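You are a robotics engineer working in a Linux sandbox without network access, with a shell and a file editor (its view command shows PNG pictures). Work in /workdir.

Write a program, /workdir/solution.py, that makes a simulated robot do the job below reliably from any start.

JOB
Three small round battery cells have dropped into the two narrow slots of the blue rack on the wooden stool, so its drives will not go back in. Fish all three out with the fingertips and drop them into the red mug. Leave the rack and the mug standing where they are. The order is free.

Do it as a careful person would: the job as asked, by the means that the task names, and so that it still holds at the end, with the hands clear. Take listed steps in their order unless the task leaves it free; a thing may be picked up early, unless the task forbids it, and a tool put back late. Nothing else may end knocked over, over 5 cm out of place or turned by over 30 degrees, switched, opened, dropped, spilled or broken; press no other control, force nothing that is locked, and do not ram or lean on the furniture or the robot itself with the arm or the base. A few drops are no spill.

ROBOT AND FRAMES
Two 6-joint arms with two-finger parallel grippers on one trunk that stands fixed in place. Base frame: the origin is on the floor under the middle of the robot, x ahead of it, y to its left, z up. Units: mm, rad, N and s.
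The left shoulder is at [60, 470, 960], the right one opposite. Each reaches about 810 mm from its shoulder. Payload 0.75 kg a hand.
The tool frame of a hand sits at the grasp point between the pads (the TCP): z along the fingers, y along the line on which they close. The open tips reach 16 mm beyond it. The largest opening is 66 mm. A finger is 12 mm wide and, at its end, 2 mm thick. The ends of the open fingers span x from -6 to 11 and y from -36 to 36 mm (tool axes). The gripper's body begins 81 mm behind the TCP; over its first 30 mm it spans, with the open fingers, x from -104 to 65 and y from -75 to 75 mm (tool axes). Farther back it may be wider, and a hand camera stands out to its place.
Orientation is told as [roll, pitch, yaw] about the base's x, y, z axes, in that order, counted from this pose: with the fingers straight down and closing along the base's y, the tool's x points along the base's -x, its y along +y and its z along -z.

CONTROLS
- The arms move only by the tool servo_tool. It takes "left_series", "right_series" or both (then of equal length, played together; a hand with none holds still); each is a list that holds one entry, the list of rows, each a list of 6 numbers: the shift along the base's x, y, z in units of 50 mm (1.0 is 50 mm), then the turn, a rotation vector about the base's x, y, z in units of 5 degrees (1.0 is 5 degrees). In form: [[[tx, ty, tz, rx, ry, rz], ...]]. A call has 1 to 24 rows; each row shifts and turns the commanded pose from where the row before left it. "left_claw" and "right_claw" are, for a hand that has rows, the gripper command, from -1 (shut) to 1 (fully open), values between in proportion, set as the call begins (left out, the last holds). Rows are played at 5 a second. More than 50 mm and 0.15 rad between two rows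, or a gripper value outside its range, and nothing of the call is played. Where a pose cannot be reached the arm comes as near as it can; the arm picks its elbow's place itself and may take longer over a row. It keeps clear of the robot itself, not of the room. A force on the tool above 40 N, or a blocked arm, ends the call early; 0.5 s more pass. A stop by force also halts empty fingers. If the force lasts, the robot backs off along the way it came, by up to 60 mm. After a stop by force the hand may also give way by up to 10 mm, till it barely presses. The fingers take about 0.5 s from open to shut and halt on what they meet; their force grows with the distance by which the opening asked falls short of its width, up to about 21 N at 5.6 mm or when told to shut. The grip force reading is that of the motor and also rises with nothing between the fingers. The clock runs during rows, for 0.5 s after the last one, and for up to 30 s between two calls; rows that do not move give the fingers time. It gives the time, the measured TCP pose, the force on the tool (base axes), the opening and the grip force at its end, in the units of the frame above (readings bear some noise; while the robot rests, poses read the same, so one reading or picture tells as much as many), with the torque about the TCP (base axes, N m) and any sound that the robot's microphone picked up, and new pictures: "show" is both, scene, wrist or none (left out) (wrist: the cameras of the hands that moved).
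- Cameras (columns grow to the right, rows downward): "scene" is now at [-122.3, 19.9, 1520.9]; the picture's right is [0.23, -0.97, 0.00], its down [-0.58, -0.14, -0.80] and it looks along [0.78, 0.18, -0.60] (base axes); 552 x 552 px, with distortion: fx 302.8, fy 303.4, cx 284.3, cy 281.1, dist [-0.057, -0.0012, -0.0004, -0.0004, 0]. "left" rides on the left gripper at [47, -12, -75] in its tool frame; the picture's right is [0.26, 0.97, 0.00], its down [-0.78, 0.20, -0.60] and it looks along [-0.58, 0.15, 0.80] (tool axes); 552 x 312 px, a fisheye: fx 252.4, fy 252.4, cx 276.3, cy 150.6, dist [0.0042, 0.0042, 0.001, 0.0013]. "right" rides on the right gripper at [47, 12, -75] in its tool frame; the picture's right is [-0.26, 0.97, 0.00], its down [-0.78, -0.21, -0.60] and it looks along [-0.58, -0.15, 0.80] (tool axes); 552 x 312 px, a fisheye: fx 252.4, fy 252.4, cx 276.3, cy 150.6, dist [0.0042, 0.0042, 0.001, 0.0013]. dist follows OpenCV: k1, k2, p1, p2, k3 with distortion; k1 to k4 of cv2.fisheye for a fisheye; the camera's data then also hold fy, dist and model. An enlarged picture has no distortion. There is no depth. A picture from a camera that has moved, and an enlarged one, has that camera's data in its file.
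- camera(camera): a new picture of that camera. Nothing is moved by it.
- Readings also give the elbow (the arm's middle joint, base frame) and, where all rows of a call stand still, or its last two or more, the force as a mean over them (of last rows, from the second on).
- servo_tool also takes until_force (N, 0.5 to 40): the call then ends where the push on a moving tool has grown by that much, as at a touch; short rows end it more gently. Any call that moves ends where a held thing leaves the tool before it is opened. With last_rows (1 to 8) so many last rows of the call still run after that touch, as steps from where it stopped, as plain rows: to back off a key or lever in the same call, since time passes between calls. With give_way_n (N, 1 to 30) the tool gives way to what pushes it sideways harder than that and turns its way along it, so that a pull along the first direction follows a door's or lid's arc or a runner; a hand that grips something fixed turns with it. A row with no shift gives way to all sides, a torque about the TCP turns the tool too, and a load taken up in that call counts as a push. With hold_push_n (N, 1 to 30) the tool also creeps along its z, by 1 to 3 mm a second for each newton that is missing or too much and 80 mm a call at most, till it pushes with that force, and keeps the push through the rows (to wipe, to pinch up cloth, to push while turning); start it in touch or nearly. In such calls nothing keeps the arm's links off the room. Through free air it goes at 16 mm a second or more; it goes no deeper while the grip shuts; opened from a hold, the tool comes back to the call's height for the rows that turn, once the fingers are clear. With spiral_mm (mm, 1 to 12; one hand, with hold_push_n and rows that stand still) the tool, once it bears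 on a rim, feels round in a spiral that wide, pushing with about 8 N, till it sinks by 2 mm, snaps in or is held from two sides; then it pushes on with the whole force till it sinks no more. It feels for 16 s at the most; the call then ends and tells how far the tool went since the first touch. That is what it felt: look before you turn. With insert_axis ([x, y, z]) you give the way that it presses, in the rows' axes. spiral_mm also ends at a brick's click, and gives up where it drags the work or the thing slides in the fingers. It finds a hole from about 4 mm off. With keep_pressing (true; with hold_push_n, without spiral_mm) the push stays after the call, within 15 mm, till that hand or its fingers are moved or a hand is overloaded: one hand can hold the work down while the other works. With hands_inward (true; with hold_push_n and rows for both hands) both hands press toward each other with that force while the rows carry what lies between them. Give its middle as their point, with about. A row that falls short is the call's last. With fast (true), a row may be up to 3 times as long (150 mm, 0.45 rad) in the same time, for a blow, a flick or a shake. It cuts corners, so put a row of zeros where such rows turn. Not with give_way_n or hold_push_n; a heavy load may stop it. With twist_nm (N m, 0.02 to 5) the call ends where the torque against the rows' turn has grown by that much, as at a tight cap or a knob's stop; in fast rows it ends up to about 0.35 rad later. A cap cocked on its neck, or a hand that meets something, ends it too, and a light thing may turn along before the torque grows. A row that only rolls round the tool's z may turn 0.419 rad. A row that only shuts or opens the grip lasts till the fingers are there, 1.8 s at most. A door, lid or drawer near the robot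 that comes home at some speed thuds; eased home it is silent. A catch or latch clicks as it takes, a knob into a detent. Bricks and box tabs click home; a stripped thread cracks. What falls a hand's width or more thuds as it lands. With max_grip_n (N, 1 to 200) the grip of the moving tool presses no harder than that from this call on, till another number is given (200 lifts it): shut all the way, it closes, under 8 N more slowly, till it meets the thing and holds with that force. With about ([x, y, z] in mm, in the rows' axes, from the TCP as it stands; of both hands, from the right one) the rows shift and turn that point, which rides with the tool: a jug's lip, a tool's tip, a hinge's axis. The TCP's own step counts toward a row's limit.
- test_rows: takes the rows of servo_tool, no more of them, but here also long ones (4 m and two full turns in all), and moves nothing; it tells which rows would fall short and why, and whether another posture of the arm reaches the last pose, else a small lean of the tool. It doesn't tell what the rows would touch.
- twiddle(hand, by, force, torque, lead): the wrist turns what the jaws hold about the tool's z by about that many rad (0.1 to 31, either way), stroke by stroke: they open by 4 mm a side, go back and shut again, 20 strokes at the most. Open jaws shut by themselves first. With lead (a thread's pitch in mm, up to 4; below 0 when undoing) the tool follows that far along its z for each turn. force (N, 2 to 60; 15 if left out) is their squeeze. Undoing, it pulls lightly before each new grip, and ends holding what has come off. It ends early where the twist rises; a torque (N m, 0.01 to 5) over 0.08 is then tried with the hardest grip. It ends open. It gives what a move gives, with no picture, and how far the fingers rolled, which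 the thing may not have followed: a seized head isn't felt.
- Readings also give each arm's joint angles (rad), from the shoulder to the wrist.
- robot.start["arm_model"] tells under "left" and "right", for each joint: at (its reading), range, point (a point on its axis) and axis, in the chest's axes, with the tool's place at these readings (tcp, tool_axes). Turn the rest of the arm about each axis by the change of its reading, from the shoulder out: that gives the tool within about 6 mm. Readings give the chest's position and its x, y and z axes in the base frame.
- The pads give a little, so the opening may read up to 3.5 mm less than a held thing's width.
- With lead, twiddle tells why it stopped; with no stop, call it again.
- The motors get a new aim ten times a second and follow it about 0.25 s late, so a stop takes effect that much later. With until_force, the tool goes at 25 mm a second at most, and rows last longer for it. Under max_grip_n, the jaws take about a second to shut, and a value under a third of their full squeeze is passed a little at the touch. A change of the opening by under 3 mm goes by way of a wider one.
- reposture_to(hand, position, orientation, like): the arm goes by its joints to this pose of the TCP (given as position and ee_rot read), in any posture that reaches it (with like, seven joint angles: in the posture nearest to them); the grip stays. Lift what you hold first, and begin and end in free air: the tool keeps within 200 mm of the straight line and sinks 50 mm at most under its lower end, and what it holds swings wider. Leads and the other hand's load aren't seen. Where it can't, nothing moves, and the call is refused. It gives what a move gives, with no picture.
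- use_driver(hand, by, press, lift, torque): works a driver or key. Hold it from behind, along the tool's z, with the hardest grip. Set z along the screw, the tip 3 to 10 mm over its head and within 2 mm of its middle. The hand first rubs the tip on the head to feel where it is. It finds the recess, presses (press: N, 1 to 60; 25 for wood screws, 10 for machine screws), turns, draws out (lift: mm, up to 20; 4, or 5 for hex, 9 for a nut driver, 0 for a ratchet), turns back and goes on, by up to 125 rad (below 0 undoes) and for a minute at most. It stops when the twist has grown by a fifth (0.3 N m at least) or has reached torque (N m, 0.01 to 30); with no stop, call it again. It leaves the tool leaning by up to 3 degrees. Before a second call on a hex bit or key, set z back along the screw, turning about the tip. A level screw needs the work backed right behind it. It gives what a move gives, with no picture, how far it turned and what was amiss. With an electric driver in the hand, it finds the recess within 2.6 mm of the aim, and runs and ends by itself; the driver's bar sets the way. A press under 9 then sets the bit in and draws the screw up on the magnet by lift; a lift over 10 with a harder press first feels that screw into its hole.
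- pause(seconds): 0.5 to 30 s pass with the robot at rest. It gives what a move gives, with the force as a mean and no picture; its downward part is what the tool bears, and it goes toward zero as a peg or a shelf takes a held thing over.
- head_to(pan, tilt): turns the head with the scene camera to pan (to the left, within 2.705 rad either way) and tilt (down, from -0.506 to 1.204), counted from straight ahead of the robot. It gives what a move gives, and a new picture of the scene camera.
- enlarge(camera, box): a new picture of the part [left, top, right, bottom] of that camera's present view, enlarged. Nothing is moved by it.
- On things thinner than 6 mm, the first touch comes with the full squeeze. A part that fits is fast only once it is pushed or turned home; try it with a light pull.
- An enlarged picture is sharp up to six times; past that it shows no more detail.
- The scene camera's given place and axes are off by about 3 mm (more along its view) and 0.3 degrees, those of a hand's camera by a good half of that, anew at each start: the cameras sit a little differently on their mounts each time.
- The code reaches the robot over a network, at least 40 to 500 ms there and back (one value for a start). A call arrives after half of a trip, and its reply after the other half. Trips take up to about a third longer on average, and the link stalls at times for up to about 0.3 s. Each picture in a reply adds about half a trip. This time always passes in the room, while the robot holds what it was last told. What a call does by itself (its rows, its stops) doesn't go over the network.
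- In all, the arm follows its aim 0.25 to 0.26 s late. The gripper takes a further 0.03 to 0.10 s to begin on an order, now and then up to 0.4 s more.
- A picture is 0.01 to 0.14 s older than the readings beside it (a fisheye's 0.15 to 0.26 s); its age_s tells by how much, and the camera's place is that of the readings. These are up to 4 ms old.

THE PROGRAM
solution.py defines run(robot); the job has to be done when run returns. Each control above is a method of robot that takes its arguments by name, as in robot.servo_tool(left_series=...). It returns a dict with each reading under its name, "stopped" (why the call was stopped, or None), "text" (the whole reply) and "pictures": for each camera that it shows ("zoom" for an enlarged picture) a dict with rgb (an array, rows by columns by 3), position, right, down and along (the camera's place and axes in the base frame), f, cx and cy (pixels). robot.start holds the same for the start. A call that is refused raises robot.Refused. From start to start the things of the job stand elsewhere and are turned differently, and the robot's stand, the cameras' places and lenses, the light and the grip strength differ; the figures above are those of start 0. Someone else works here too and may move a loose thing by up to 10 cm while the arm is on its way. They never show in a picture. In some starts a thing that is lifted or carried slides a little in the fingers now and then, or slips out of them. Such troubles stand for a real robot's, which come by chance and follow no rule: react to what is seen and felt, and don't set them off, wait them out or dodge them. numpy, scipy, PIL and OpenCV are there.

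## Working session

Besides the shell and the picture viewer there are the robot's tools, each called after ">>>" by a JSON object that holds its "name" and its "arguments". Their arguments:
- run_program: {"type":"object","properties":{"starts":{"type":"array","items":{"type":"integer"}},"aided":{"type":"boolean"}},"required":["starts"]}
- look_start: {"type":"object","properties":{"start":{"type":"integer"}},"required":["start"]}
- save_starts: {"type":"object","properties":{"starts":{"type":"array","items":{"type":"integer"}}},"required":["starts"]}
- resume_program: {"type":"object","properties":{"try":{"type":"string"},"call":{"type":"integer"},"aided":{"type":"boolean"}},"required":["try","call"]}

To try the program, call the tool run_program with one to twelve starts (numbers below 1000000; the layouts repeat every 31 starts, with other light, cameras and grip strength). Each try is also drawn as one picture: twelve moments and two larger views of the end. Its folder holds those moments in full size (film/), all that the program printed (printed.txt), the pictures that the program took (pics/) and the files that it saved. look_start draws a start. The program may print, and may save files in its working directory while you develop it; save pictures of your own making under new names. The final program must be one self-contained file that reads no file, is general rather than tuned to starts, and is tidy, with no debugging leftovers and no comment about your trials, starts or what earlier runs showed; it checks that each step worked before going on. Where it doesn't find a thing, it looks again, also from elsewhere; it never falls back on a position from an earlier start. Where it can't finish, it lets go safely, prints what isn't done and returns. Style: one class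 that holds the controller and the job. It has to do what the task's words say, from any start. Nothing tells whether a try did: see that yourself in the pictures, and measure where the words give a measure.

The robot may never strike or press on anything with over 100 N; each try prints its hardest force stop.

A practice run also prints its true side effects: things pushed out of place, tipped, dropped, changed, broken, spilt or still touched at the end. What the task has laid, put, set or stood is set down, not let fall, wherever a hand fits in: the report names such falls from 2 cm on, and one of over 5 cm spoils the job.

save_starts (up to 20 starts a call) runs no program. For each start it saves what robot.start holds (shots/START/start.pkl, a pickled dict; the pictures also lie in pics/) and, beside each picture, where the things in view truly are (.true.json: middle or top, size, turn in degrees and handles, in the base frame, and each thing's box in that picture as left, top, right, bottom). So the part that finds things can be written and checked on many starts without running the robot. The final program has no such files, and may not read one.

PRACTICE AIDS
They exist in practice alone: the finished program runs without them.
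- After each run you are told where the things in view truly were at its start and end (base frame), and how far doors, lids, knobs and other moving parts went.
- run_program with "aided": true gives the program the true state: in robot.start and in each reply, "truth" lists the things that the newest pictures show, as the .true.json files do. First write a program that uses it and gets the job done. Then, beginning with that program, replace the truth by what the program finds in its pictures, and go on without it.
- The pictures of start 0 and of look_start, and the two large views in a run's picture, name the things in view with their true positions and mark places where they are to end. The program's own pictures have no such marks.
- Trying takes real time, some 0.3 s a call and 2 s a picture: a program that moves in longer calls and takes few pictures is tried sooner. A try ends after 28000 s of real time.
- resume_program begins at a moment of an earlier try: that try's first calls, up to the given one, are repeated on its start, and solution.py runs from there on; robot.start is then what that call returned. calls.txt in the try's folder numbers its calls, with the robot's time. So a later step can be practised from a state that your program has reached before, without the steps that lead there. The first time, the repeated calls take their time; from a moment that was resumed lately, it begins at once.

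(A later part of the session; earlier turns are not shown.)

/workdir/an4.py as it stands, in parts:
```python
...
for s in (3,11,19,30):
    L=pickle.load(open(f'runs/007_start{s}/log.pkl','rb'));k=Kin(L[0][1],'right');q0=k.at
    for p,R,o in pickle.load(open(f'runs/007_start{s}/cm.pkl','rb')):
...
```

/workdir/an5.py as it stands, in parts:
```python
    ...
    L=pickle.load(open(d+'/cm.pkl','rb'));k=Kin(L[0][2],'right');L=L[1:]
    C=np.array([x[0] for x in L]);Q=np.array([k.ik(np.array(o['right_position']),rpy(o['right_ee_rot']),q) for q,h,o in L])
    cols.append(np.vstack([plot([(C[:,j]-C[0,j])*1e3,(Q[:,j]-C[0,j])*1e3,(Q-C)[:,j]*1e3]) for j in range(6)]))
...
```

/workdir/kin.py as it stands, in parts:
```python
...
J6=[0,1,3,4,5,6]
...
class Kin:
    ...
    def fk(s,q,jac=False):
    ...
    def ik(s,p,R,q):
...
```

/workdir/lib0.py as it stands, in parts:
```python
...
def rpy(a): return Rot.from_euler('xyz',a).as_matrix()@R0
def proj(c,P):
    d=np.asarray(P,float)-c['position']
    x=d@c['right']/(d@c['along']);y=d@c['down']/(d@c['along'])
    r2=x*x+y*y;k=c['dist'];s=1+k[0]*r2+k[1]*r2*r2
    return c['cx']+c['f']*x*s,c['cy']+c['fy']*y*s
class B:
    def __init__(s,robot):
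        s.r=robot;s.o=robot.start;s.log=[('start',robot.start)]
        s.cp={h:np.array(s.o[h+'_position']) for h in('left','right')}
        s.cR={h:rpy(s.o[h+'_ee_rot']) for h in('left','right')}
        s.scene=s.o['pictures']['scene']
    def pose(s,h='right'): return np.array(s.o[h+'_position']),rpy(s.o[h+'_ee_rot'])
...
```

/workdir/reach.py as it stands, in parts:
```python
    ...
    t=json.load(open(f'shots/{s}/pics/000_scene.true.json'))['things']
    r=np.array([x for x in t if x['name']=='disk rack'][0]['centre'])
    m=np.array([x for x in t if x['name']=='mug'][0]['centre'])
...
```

View /tmp/a.png

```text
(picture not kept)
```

```bash
cd /workdir; cat > v0.py <<'E'
import numpy as np, cv2, pickle, itertools
from scipy.spatial.transform import Rotation as Rot
from scipy.optimize import least_squares
from lib0 import rpy
def frame(R,p):
    T=np.eye(4);T[:3,:3]=R;T[:3,3]=p;return T
def camT(c):
    return frame(Rot.from_matrix(np.c_[c['right'],c['down'],c['along']]).as_matrix(),c['position'])
def project(c,T,X):
    Y=(X-T[:3,3])@T[:3,:3]
    return c['f']*Y[...,:2]/np.maximum(Y[...,2:],1)+[c['cx'],c['cy']]
def sample(im,uv):
    return cv2.remap(im,uv[...,0].astype('f4'),uv[...,1].astype('f4'),cv2.INTER_LINEAR,borderMode=cv2.BORDER_REPLICATE)
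def feats(c):
    f=cv2.GaussianBlur(c['rgb'].astype('f4'),(0,0),1.0)
    return (f[...,2]-np.maximum(f[...,0],f[...,1]))/(f.max(2)+10),np.sqrt(f.sum(2)/3),f
def edges(eye,g):
    hx,hy,r,sl,sw,sy=g
    P=[];N=[];K=[]
    for y0 in(-sy,sy):
        for s in(-1,1):
            for t in np.linspace(-.93,.93,16): P.append([t*sl,y0+s*sw,45]);N.append([[1,0,0],[0,-s,0]]);K.append(0)
            for t in np.linspace(-.8,.8,8): P.append([s*sl,y0+t*sw,45]);N.append([[0,1,0],[-s,0,0]]);K.append(0)
    h=np.array([hx,hy,22.5])-r;I=np.eye(3)
    for a in range(3):
        b,c=(a+1)%3,(a+2)%3
        for sb,sc in itertools.product((-1,1),repeat=2):
            m=I[b]*sb*h[b]+I[c]*sc*h[c]+[0,0,22.5]
            n=np.cross(I[a],m-eye);n/=np.linalg.norm(n)
            if n[b]*sb<0:n=-n
            for t in np.linspace(-.9,.9,14 if a<2 else 5):
                P.append(m+I[a]*h[a]*t+n*r);N.append([I[a],n]);K.append(1 if n[c]*sc>0 else -1)
    return np.array(P),np.array(N,float),np.array(K)
def match(c,T,g,L,F):
    P,N,K=edges(T[:3,3],g)
    uv=project(c,T,P);t=project(c,T,P+N[:,0])-uv;n=np.c_[t[:,1],-t[:,0]];n/=np.linalg.norm(n,axis=1)[:,None]+1e-9
    n*=np.sign(((project(c,T,P+N[:,1])-uv)*n).sum(1))[:,None]
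    s=np.arange(-L-3,L+4.);G=uv[:,None]+n[:,None]*s[:,None]
    b=sample(F[0],G);v=sample(F[1],G);d=sample(F[2][...,2]-F[2][...,0],G)
    g0=(v[:,2:-4]-v[:,4:-2])*((b[:,:-6]>.12)&(b[:,6:]>.12))/.5
    g1=(d[:,2:-4]-d[:,4:-2])*((b[:,:-6]>.12)&(b[:,6:]<.03))/8
    gr=np.where(K[:,None]==0,g0,g1);s=s[3:-3]
    i=np.clip((np.sqrt(np.maximum(gr,0))*np.exp(-.3*(s/L)**2)).argmax(1),1,len(s)-2);j=np.arange(len(i))
    a,m,z=gr[j,i-1],gr[j,i],gr[j,i+1]
    off=s[i]+np.clip((a-z)/(2*(a-2*m+z)-1e-9),-1,1)
    hit=uv+n*off[:,None];H,W=b.shape and c['rgb'].shape[:2]
    ok=(m>1)&(K>=0)&(hit.min(1)>3)&(hit[:,0]<W-4)&(hit[:,1]<H-4)
    return ok,hit,n
def upd(T,x,piv=np.array([0,0,45.])):
    R=Rot.from_rotvec(x[3:]).as_matrix()
    return frame(R,piv-R@piv+x[:3])@T
def fit(c,T,g,Ls=(40,25,12,6,4,4)):
    F=feats(c);x=np.zeros(6)
    for L in Ls:
        ok,hit,n=match(c,upd(T,x),g,L,F);P=edges(upd(T,x)[:3,3],g)[0]
        f=lambda x:np.r_[((project(c,upd(T,x),P)-hit)*n).sum(1)[ok],x[:3]/30*L/8,x[3:]/.05*L/8]
        r=least_squares(f,x,loss='cauchy',f_scale=L/6,x_scale=[1,1,1,.01,.01,.01]);x=r.x
    return upd(T,x),ok,hit,n,r.fun[:-6]
E
cat > an6.py <<'E'
from v0 import *
np.set_printoptions(precision=2,suppress=True,linewidth=200)
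g=np.array([67.5,62.5,3,52.5,15,30])
V=[];ims=[]
for s in (3,11,19,30):
    L=pickle.load(open(f'runs/007_start{s}/log.pkl','rb'))
    r=np.array([x for x in L[0][1]['truth'] if x['name']=='disk rack'][0]['centre']);r[2]=739
    W=frame(Rot.from_euler('z',-45,degrees=True).as_matrix(),r);E=np.eye(4);k=0
    for t,o in L:
        if 'right_position' in o: last=o
        if t in('rack','w'):
            if t=='w':
                k+=1
                if k>4: continue
            c=o['pictures']['zoom'];T0=np.linalg.inv(W)@camT(c)
            T,ok,hit,n,res=fit(c,E@T0 if t=='w' else T0,g)
            D=T@np.linalg.inv(T0)
            tcp=np.linalg.inv(W)@np.r_[last['right_position'],1] if t=='w' else np.array([0,0,45,1.])
            if t=='w':E=D
            print(s,t,ok.sum(),(abs(res)<1).sum(),np.median(abs(res)).round(2),'tcp',tcp[:3],'err',(D@tcp-tcp)[:3],np.degrees(Rot.from_matrix(D[:3,:3]).as_rotvec()))
            V.append((c,T,ok,hit,n))
            im=c['rgb'].copy()
            P,N,K=edges(T[:3,3],g)
            for p,o_,kk in zip(project(c,T,P),ok,K):
                if kk>=0 and abs(p).max()<2000: cv2.circle(im,tuple(np.round(p).astype(int).tolist()),1,(0,255,0) if o_ else (255,0,0),-1)
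            ims.append(cv2.resize(im,(368,368),interpolation=cv2.INTER_AREA))
cv2.imwrite('/tmp/a.png',np.vstack([np.hstack(ims[i:i+5]) for i in range(0,20,5)])[...,::-1])
def f(x):
    gg=np.r_[67.5,x[:5]]
    return np.concatenate([((project(c,upd(T,x[5+6*i:11+6*i]),edges_c(i,tuple(gg)))-hit)*n).sum(1)[ok] for i,(c,T,ok,hit,n) in enumerate(V)])
import functools
@functools.lru_cache(1000)
def edges_c(i,gg): return edges(V[i][1][:3,3],gg)[0]
r=least_squares(f,np.r_[g[1:],np.zeros(6*len(V))],loss='cauchy',f_scale=.7,x_scale='jac',max_nfev=20)
print(r.x[:5],np.median(abs(r.fun)))
E
python3 an6.py
```

```text
3 rack 151 87 0.44 tcp [ 0.  0. 45.] err [-0.27 -1.38  7.72] [-0.38  0.47  0.31]
3 w 136 107 0.46 tcp [  1.06 -61.87 178.5 ] err [ 1.36 -2.13  1.36] [-0.96 -0.96  2.91]
3 w 93 52 0.71 tcp [  3.61  -3.89 115.6 ] err [-2.9  -3.84 -0.54] [ 0.1  -2.15  2.52]
3 w 68 39 0.36 tcp [ 2.76  1.91 88.9 ] err [-0.36 -2.62 -1.37] [ 0.43 -0.66  3.52]
3 w 66 52 0.36 tcp [ -0.07   3.89 199.  ] err [ 2.35 -3.13 -0.91] [-0.26 -1.1   2.95]
11 rack 148 92 0.54 tcp [ 0.  0. 45.] err [-4.59 -5.92  6.06] [-0.65  0.76  0.25]
11 w 136 104 0.44 tcp [ -0.64 -62.58 181.5 ] err [-1.46  0.53 -4.96] [-0.65 -2.73  3.71]
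11 w 86 48 0.76 tcp [  0.85  -3.54 118.5 ] err [-5.74 -0.05 -6.95] [ 0.32 -3.89  3.46]
11 w 69 42 0.44 tcp [ 1.13  1.56 89.8 ] err [-2.78 -0.11 -6.32] [ 0.2  -2.47  4.47]
11 w 64 43 0.3 tcp [  0.92   3.75 194.4 ] err [-1.4   0.51 -7.4 ] [-0.14 -3.01  3.6 ]
19 rack 148 87 0.54 tcp [ 0.  0. 45.] err [-5.11 -5.22  3.31] [-0.57  0.81  0.3 ]
19 w 138 102 0.52 tcp [ -2.05 -60.46 180.8 ] err [-3.2   1.22  2.75] [ 1.38 -0.6   0.62]
19 w 79 37 1.16 tcp [ -0.85  -2.12 116.6 ] err [-6.28 -1.52  2.28] [ 2.59 -1.32  0.41]
19 w 69 35 0.45 tcp [-0.85  4.1  90.  ] err [-4.81 -0.82  3.21] [ 1.92 -0.75  0.82]
19 w 58 43 0.29 tcp [ -1.34   6.86 188.8 ] err [ 1.22 -6.48  1.59] [3.99 0.66 1.52]
30 rack 149 92 0.54 tcp [ 0.  0. 45.] err [-2.33 -0.08  6.45] [-0.19  0.65  0.29]
30 w 133 103 0.5 tcp [ -2.05 -61.02 182.1 ] err [-5.61  5.16  2.02] [ 2.42  2.56 -1.83]
30 w 71 41 0.71 tcp [ -1.06  -3.18 118.  ] err [-1.2   3.58  3.71] [ 3.64  3.26 -1.74]
30 w 67 37 0.61 tcp [-0.49  3.46 90.9 ] err [-2.41  3.61  4.79] [ 2.62  3.1  -2.01]
30 w 53 40 0.18 tcp [ -1.84   6.08 190.8 ] err [ 2.84 -2.98  3.13] [ 5.05  4.62 -0.47]
[62.52  4.2  53.34 15.34 29.98] 0.07585381441265321
```

View /tmp/a.png

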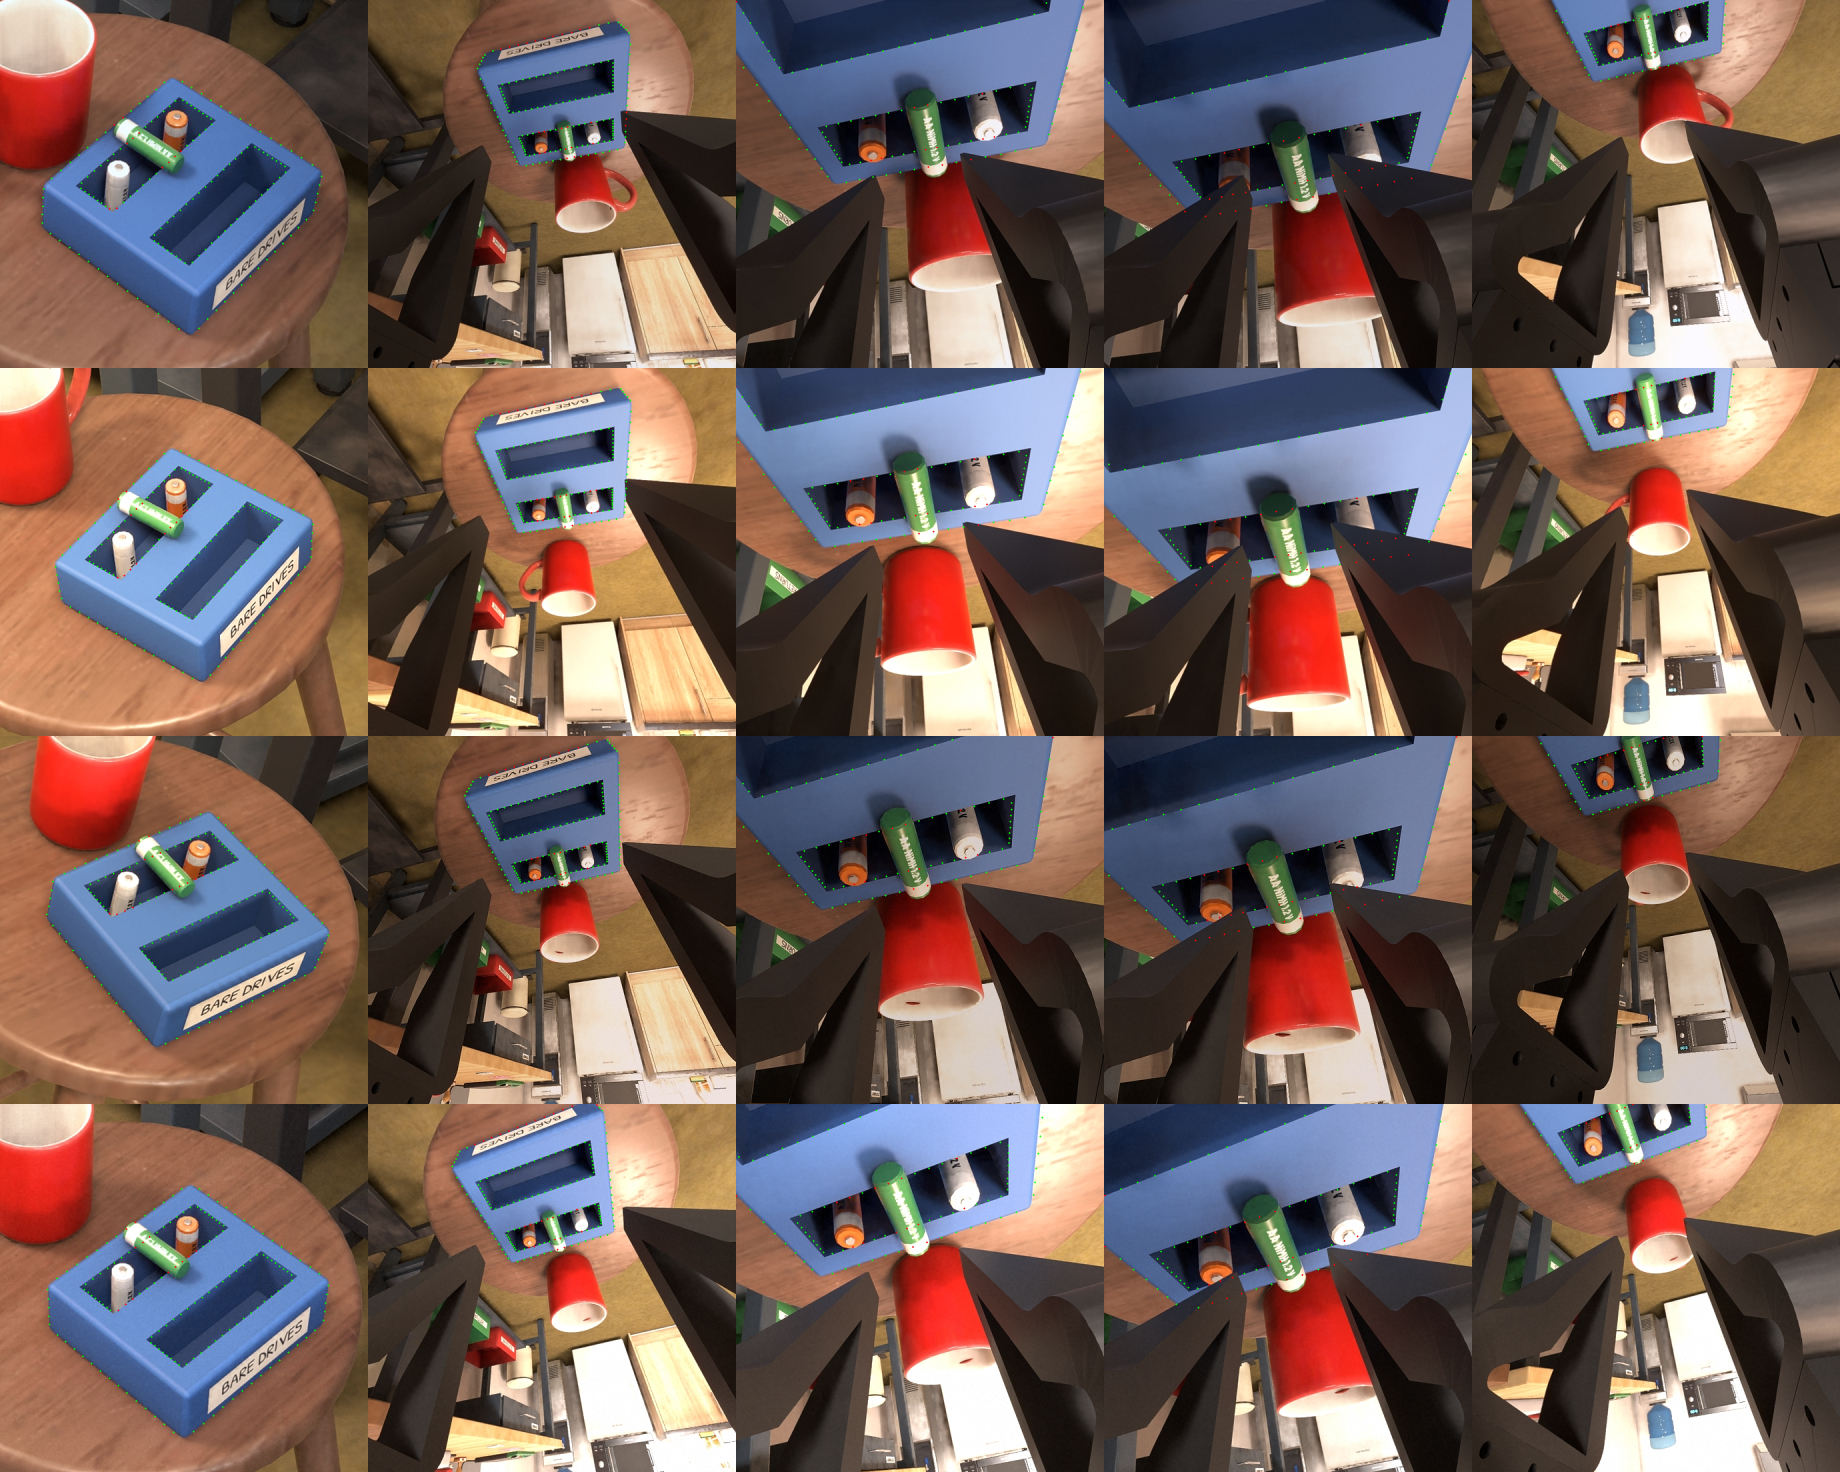

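```bash
cd /workdir; sed -i 's/g=np.array(\[67.5,62.5,3,52.5,15,30\])/g=np.array([67.5,62.5,4.2,53.35,15.35,30])/' an6.py; python3 an6.py; cat > an7.py <<'E'
from v0 import *
np.set_printoptions(precision=2,suppress=True,linewidth=200)
ims=[]
for s in (3,11,19,30):
    L=pickle.load(open(f'runs/007_start{s}/log.pkl','rb'));k=0
    for t,o in L:
        if 'right_position' in o: last=o
        if t=='w':
            k+=1
            if k not in(1,2): continue
            c=o['pictures']['zoom'];T=np.linalg.inv(frame(rpy(last['right_ee_rot']),last['right_position']))@camT(c)
            print(s,T[:3,3],list(o.keys()) if s==3 else '')
            gp=last['right_finger_gap']/2
            for sg in(-1,1):
                P=np.array([[x,sg*(gp+y),16] for x in(-1,9) for y in(0,1.5)])
                uv=project(c,T,P);m=uv.mean(0);Z=8
                M=np.array([[Z,0,200-Z*m[0]],[0,Z,150-Z*m[1]]])
                im=cv2.warpAffine(c['rgb'],M,(400,330),flags=cv2.INTER_CUBIC);im=(255*(im/255)**.6).astype('u1')
                for p in uv: cv2.circle(im,tuple(np.round(M@np.r_[p,1]).astype(int).tolist()),3,(0,255,0),-1)
                ims.append(im)
cv2.imwrite('/tmp/a.png',np.vstack([np.hstack(ims[i:i+4]) for i in range(0,16,4)])[...,::-1])
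E
python3 an7.py
```

```text
3 rack 151 149 0.06 tcp [ 0.  0. 45.] err [2.48 0.28 3.27] [ 0.11 -0.25  0.1 ]
3 w 135 131 0.1 tcp [  1.06 -61.87 178.5 ] err [ 0.6  -2.57  0.5 ] [-0.66 -1.21  2.88]
3 w 92 88 0.08 tcp [  3.61  -3.89 115.6 ] err [-1.49 -2.74 -0.54] [-0.55 -1.6   2.91]
3 w 73 71 0.07 tcp [ 2.76  1.91 88.9 ] err [-1.46 -2.46 -0.27] [-0.55 -1.56  2.95]
3 w 68 66 0.07 tcp [ -0.07   3.89 199.  ] err [-0.17 -2.4  -0.09] [-0.73 -1.7   2.62]
11 rack 148 148 0.05 tcp [ 0.  0. 45.] err [-1.94 -3.59  1.24] [-0.23 -0.01 -0.02]
11 w 138 133 0.09 tcp [ -0.64 -62.58 181.5 ] err [-1.91  0.26 -5.79] [-0.4  -2.89  3.68]
11 w 87 85 0.06 tcp [  0.85  -3.54 118.5 ] err [-4.42  0.88 -6.78] [-0.32 -3.39  3.82]
11 w 70 68 0.09 tcp [ 1.13  1.56 89.8 ] err [-4.55  0.81 -6.86] [-0.32 -3.36  3.91]
11 w 66 60 0.1 tcp [  0.92   3.75 194.4 ] err [-2.84  1.32 -6.54] [-0.7  -3.28  3.43]
19 rack 148 147 0.06 tcp [ 0.  0. 45.] err [-2.16 -2.67 -1.74] [-0.14  0.05  0.01]
19 w 139 132 0.05 tcp [ -2.05 -60.46 180.8 ] err [-4.27  0.66  1.6 ] [ 1.74 -0.95  0.56]
19 w 81 77 0.07 tcp [ -0.85  -2.12 116.6 ] err [-5.1  -0.36  2.5 ] [ 1.78 -0.9   0.77]
19 w 68 67 0.08 tcp [-0.85  4.1  90.  ] err [-5.1   0.12  2.36] [ 1.8  -0.93  0.74]
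19 w 58 57 0.05 tcp [ -1.34   6.86 188.8 ] err [-4.94  0.38  2.46] [ 1.55 -1.1   0.43]
30 rack 149 148 0.05 tcp [ 0.  0. 45.] err [0.31 2.42 1.67] [ 0.22 -0.13  0.01]
30 w 134 133 0.08 tcp [ -2.05 -61.02 182.1 ] err [-5.77  4.76  1.3 ] [ 2.67  2.52 -1.8 ]
30 w 73 70 0.08 tcp [ -1.06  -3.18 118.  ] err [-3.21  4.84  3.99] [ 2.8   2.63 -2.12]
30 w 69 65 0.09 tcp [-0.49  3.46 90.9 ] err [-3.35  4.43  3.78] [ 2.74  2.56 -2.21]
30 w 54 52 0.03 tcp [ -1.84   6.08 190.8 ] err [-4.58  5.52  4.2 ] [ 2.15  2.42 -1.84]
[62.54  4.26 53.34 15.35 29.97] 0.06106834309884118
3 [ 46.9   12.72 -76.92] ['stopped', 'text', '1.29 times; it has an f, cx and cy of its own', 'truth', 'pictures']
3 [ 46.71  12.67 -76.4 ] ['stopped', 'text', '1.76 times; it has an f, cx and cy of its own', 'truth', 'pictures']
11 [ 46.39  12.25 -76.96] 
11 [ 45.8   12.32 -76.64] 
19 [ 46.71  12.76 -76.62] 
19 [ 46.09  13.08 -76.63] 
30 [ 46.45  12.18 -76.84] 
30 [ 46.24  11.96 -76.7 ] 
```

View /tmp/a.png

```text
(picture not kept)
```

```bash
cd /workdir; cat > an8.py <<'E'
from v0 import *
from kin import *
np.set_printoptions(precision=2,suppress=True,linewidth=200)
g=np.array([67.5,62.5,4.2,53.35,15.35,30])
FV=[]
for si,s in enumerate((3,11,19,30)):
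    L=pickle.load(open(f'runs/007_start{s}/log.pkl','rb'));K=Kin(L[0][1],'right')
    r=np.array([x for x in L[0][1]['truth'] if x['name']=='disk rack'][0]['centre']);r[2]=739
    W=frame(Rot.from_euler('z',-45,degrees=True).as_matrix(),r);E=np.eye(4);k=0
    for t,o in L:
        if 'right_position' in o: last=o
        if t=='w':
            k+=1
            c=o['pictures']['zoom'];H=frame(rpy(last['right_ee_rot']),last['right_position'])
            FV.append((si,c,np.linalg.inv(H)@camT(c) if k==1 else FV[-1][2],last['right_finger_gap']))
            if k>4: continue
            T0=np.linalg.inv(W)@camT(c)
            T,ok,hit,n,res=fit(c,E@T0,g)
            E=T@np.linalg.inv(T0)
            Ht=W@E@np.linalg.inv(W)@H
            q=K.ik(H[:3,3],H[:3,:3],np.array(last['right_joint angles'])[J6])
            print(s,q,np.round((K.ik(Ht[:3,3],Ht[:3,:3],q)-q)*1e3))
def fedges(gap,g):
    x1,x0,th,a,b,c,d=g
    P=[];D=[];N=[]
    for s in(-1,1):
        for t in np.linspace(.1,.9,8): P.append([x0+t*(x1-x0),s*gap/2,16]);D.append([1,0,0]);N.append([0,-s,0])
        for t in np.linspace(2,25,10):
            P.append([x1+a*t,s*(gap/2+th+b*t),16-t]);D.append([a,s*b,-1]);N.append([1,0,0])
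            P.append([x0-c*t,s*(gap/2+d*t),16-t]);D.append([-c,s*d,-1]);N.append([0,-s,0])
    return np.array(P),np.array(D),np.array(N)
gg=np.array([7.5,-2.5,1.5,.21,.44,.39,.07]);x=np.r_[gg,np.zeros(12)]
for Lw in(14,8,4,3):
    M=[]
    for si,c,T,gap in FV:
        P,D,N=fedges(gap,x[:7]);P=P-x[7+3*si:10+3*si]
        uv=project(c,T,P);t=project(c,T,P+D)-uv;n=np.c_[t[:,1],-t[:,0]];n/=np.linalg.norm(n,axis=1)[:,None]
        n*=np.sign(((project(c,T,P+N)-uv)*n).sum(1))[:,None]
        s=np.arange(-Lw-1,Lw+1.01,.25);v=sample(feats(c)[1],uv[:,None]+n[:,None]*s[:,None]);gr=v[:,8:]-v[:,:-8]
        i=gr.argmax(1);M.append((gr.max(1)>.7,uv+n*s[4:-4][i][:,None],n))
    def f(x):
        return np.concatenate([((project(c,T,fedges(gap,x[:7])[0]-x[7+3*si:10+3*si])-hit)*n).sum(1)[ok] for (si,c,T,gap),(ok,hit,n) in zip(FV,M)]+[x[7:]/2,(x[3:7]-gg[3:])*20])
    r=least_squares(f,x,loss='cauchy',f_scale=Lw/6);x=r.x
    print(x[:7].round(3).tolist(),x[7:].reshape(4,3).round(2).tolist(),np.median(abs(r.fun)),len(r.fun))
E
python3 an8.py
```

```text
3 [ 0.61  0.34  1.6   0.05  1.01 -0.2 ] [  4.  -3.   1. -16.  11. -41.]
3 [ 0.61  0.49  1.65  0.15  0.57 -0.3 ] [  4.  -4.   6. -14.   6. -42.]
3 [ 0.61  0.56  1.62  0.16  0.53 -0.3 ] [  4.  -4.   5. -15.   7. -41.]
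3 [ 0.62  0.41  1.46  0.1   0.87 -0.22] [  4.  -2.  -0. -18.  13. -38.]
11 [ 0.73  0.48  1.37  0.02  1.11 -0.06] [ 20.   9.   4. -47.  -9. -32.]
11 [ 0.73  0.61  1.42  0.05  0.66 -0.1 ] [ 19.  14.  -2. -54.  -9. -26.]
11 [ 0.73  0.68  1.39  0.05  0.64 -0.09] [ 19.  15.  -4. -56.  -8. -24.]
11 [ 0.73  0.58  1.2   0.04  0.97 -0.08] [ 18.  16.  -9. -45.   3. -35.]
19 [ 0.74  0.68  1.03  0.02  1.24 -0.05] [ 13. -24.  42. -17. -49.   6.]
19 [ 0.74  0.8   1.08  0.03  0.82 -0.07] [ 12. -24.  46. -16. -54.   3.]
19 [ 0.74  0.87  1.04  0.03  0.8  -0.07] [ 12. -23.  46. -17. -55.   4.]
19 [ 0.74  0.82  0.77  0.03  1.15 -0.06] [ 14. -28.  51. -21. -51.   7.]
30 [ 0.74  0.67  1.03  0.01  1.24 -0.05] [ -3. -18.  36.  42. -63.  20.]
30 [ 0.74  0.79  1.1   0.04  0.8  -0.07] [ -3. -14.  29.  43. -63.  19.]
30 [ 0.74  0.86  1.05  0.04  0.79 -0.07] [ -3. -16.  33.  42. -64.  20.]
30 [ 0.74  0.82  0.78  0.03  1.15 -0.06] [ -1.  -9.  13.  32. -41.  31.]
[7.142, -2.669, 2.031, 0.201, 0.443, 0.37, 0.102] [[1.51, 0.22, -0.69], [0.76, -0.08, 3.48], [0.04, -0.6, -1.0], [-3.09, 0.63, 3.29]] 0.27281559154671015 1222
[6.936, -2.922, 1.962, 0.201, 0.443, 0.352, 0.098] [[1.3, 0.23, -0.73], [0.41, -0.12, 3.99], [-0.15, -0.59, -1.06], [-3.28, 0.66, 3.17]] 0.22640981979308974 1217
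[6.691, -3.137, 2.035, 0.202, 0.44, 0.346, 0.096] [[1.12, 0.26, -0.8], [0.16, -0.11, 4.06], [-0.41, -0.59, -0.95], [-3.5, 0.67, 3.17]] 0.22396839239079536 1175
[6.655, -3.202, 2.037, 0.203, 0.44, 0.342, 0.095] [[1.08, 0.26, -0.81], [0.14, -0.1, 4.05], [-0.44, -0.59, -0.95], [-3.54, 0.67, 3.17]] 0.23809738786274479 1165
```

```bash
cd /workdir; cat > an9.py <<'E'
from lib0 import *
from kin import *
np.set_printoptions(precision=1,suppress=True,linewidth=200)
for d in ('runs/008_start3','runs/008_start19'):
    L=pickle.load(open(d+'/cm.pkl','rb'));k=Kin(L[0][2],'right');L=L[1:]
    C=np.array([x[0] for x in L]);Q=[]
    for q,h,o in L:
        q=np.array(o['right_joint angles'])[J6];p,R,J=k.fk(q,True)
        Q.append(q+np.linalg.pinv(J[:3])@(o['right_position']-p))
    Q=np.array(Q);E=(Q-C)[1:]*1e3;D=np.diff(Q,axis=0)*1e3
    M=np.zeros((2,6))
    for j in range(6):
        a,b=E[D[:,j]>4,j],E[D[:,j]<-4,j];M[:,j]=a.mean(),b.mean()
        print(j,'+ %.1f %.1f (%d)  - %.1f %.1f (%d)'%(a.mean(),a.std(),len(a),b.mean(),b.std(),len(b)))
    err=[]
    for i in range(len(Q)-40,len(Q)):
        pred=np.clip(Q[i-1],C[i]+M.min(0)/1e3,C[i]+M.max(0)/1e3)
        e=k.fk(Q[i])[0]-k.fk(pred)[0];err.append([(e[0]+e[1])*.707,(e[0]-e[1])*.707,e[2]])
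    print(np.std(err,0),np.abs(err).max(0))
    print(E[:26,3],E[:26,4])
E
python3 an9.py; cat > an10.py <<'E'
from v0 import *
g=np.array([67.5,62.5,4.2,53.35,15.35,30])
ims=[]
for s in (11,19):
    L=pickle.load(open(f'runs/007_start{s}/log.pkl','rb'))
    tr=L[0][1]['truth']
    r=np.array([x for x in tr if x['name']=='disk rack'][0]['centre']);r[2]=739
    m=[x for x in tr if x['name']=='mug'][0];my=np.radians(m['yaw']);m=np.array(m['centre']);m[2]=739
    W=frame(Rot.from_euler('z',-45,degrees=True).as_matrix(),r);k=0;E=np.eye(4)
    for t,o in L:
        if t=='w':k+=1
        if t=='stool' or t=='w' and k<=2:
            c=o['pictures']['zoom'];T0=np.linalg.inv(W)@camT(c)
            T=fit(c,E@T0,g)[0]
            if t=='w':E=T@np.linalg.inv(T0)
            T=W@T
            a=np.linspace(0,6.28,40);P=np.concatenate([m+np.c_[39*np.cos(a),39*np.sin(a),z+0*a] for z in(0,95)])
            a=np.linspace(-1.57,1.57,9);P=np.r_[P,m+np.outer(43+29*np.cos(a),[np.cos(my),np.sin(my),0])+np.outer(50+28*np.sin(a),[0,0,1])]
            uv=project(c,T,P);mm=(uv.max(0)+uv.min(0))/2;Z=540/np.ptp(uv,axis=0).max()
            M=np.array([[Z,0,300-Z*mm[0]],[0,Z,300-Z*mm[1]]])
            im=cv2.warpAffine(c['rgb'],M,(600,600),flags=cv2.INTER_CUBIC)
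            for p in uv: cv2.circle(im,tuple(np.round(M@np.r_[p,1]).astype(int).tolist()),2,(0,255,0),-1)
            ims.append(im)
cv2.imwrite('/tmp/a.png',np.vstack([np.hstack(ims[i:i+3]) for i in range(0,6,3)])[...,::-1])
E
python3 an10.py
```

```text
0 + -0.6 1.7 (16)  - 2.6 2.3 (18)
1 + 5.0 3.2 (23)  - 44.1 2.4 (18)
2 + 2.2 4.9 (29)  - 13.6 3.6 (22)
3 + 0.7 4.1 (23)  - 0.4 3.4 (19)
4 + -0.5 4.5 (29)  - 2.9 4.4 (27)
5 + 0.9 4.7 (21)  - 0.7 4.8 (20)
[1.  0.9 1.3] [2.1 2.4 4.1]
[-3.8 -4.1 -4.   2.9 -3.9  3.1  1.1  1.1 -8.  -2.  -1.8 -1.9 -1.8 -1.8 -1.9 -1.9 -2.  -0.9 -0.8 -0.9 -1.   1.   1.  -0.8 -1.  -1. ] [ 7.2  6.5  0.6 -0.8 -1.4 -2.9  1.5  0.1  2.9  0.5  3.2  1.   0.9  4.  -1.  -4.7 -7.6  1.8 -0.4  5.   0.5  0.3  0.2  1.2 -0.1 -2.7]
0 + -2.5 1.3 (16)  - 3.4 1.7 (15)
1 + 4.8 2.1 (23)  - 47.4 2.7 (18)
2 + -0.1 4.0 (31)  - 12.8 4.9 (23)
3 + 2.9 2.6 (23)  - 1.6 3.6 (21)
4 + -0.4 4.3 (30)  - 3.7 3.7 (26)
5 + -0.9 4.2 (20)  - -1.9 3.4 (18)
[1.  0.6 1.2] [2.2 1.4 3.2]
[-0.6 -0.8 -3.9 -0.8 -0.7 -1.  -1.   3.4 -1.5  1.5  3.4 -0.6 -0.5 -3.7 -1.6 -0.6 -3.6 -0.5  1.4 -1.6 -1.7  3.3  3.2  3.2  1.2 -1.8] [ 5.   5.3  1.9 -4.4 -2.3 -0.9  3.   3.   1.1  4.1  4.7  3.3  7.3  4.6  3.   1.1  0.5  5.3 -0.   4.9  8.5  5.5  4.9  3.3  1.  -2.9]
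```

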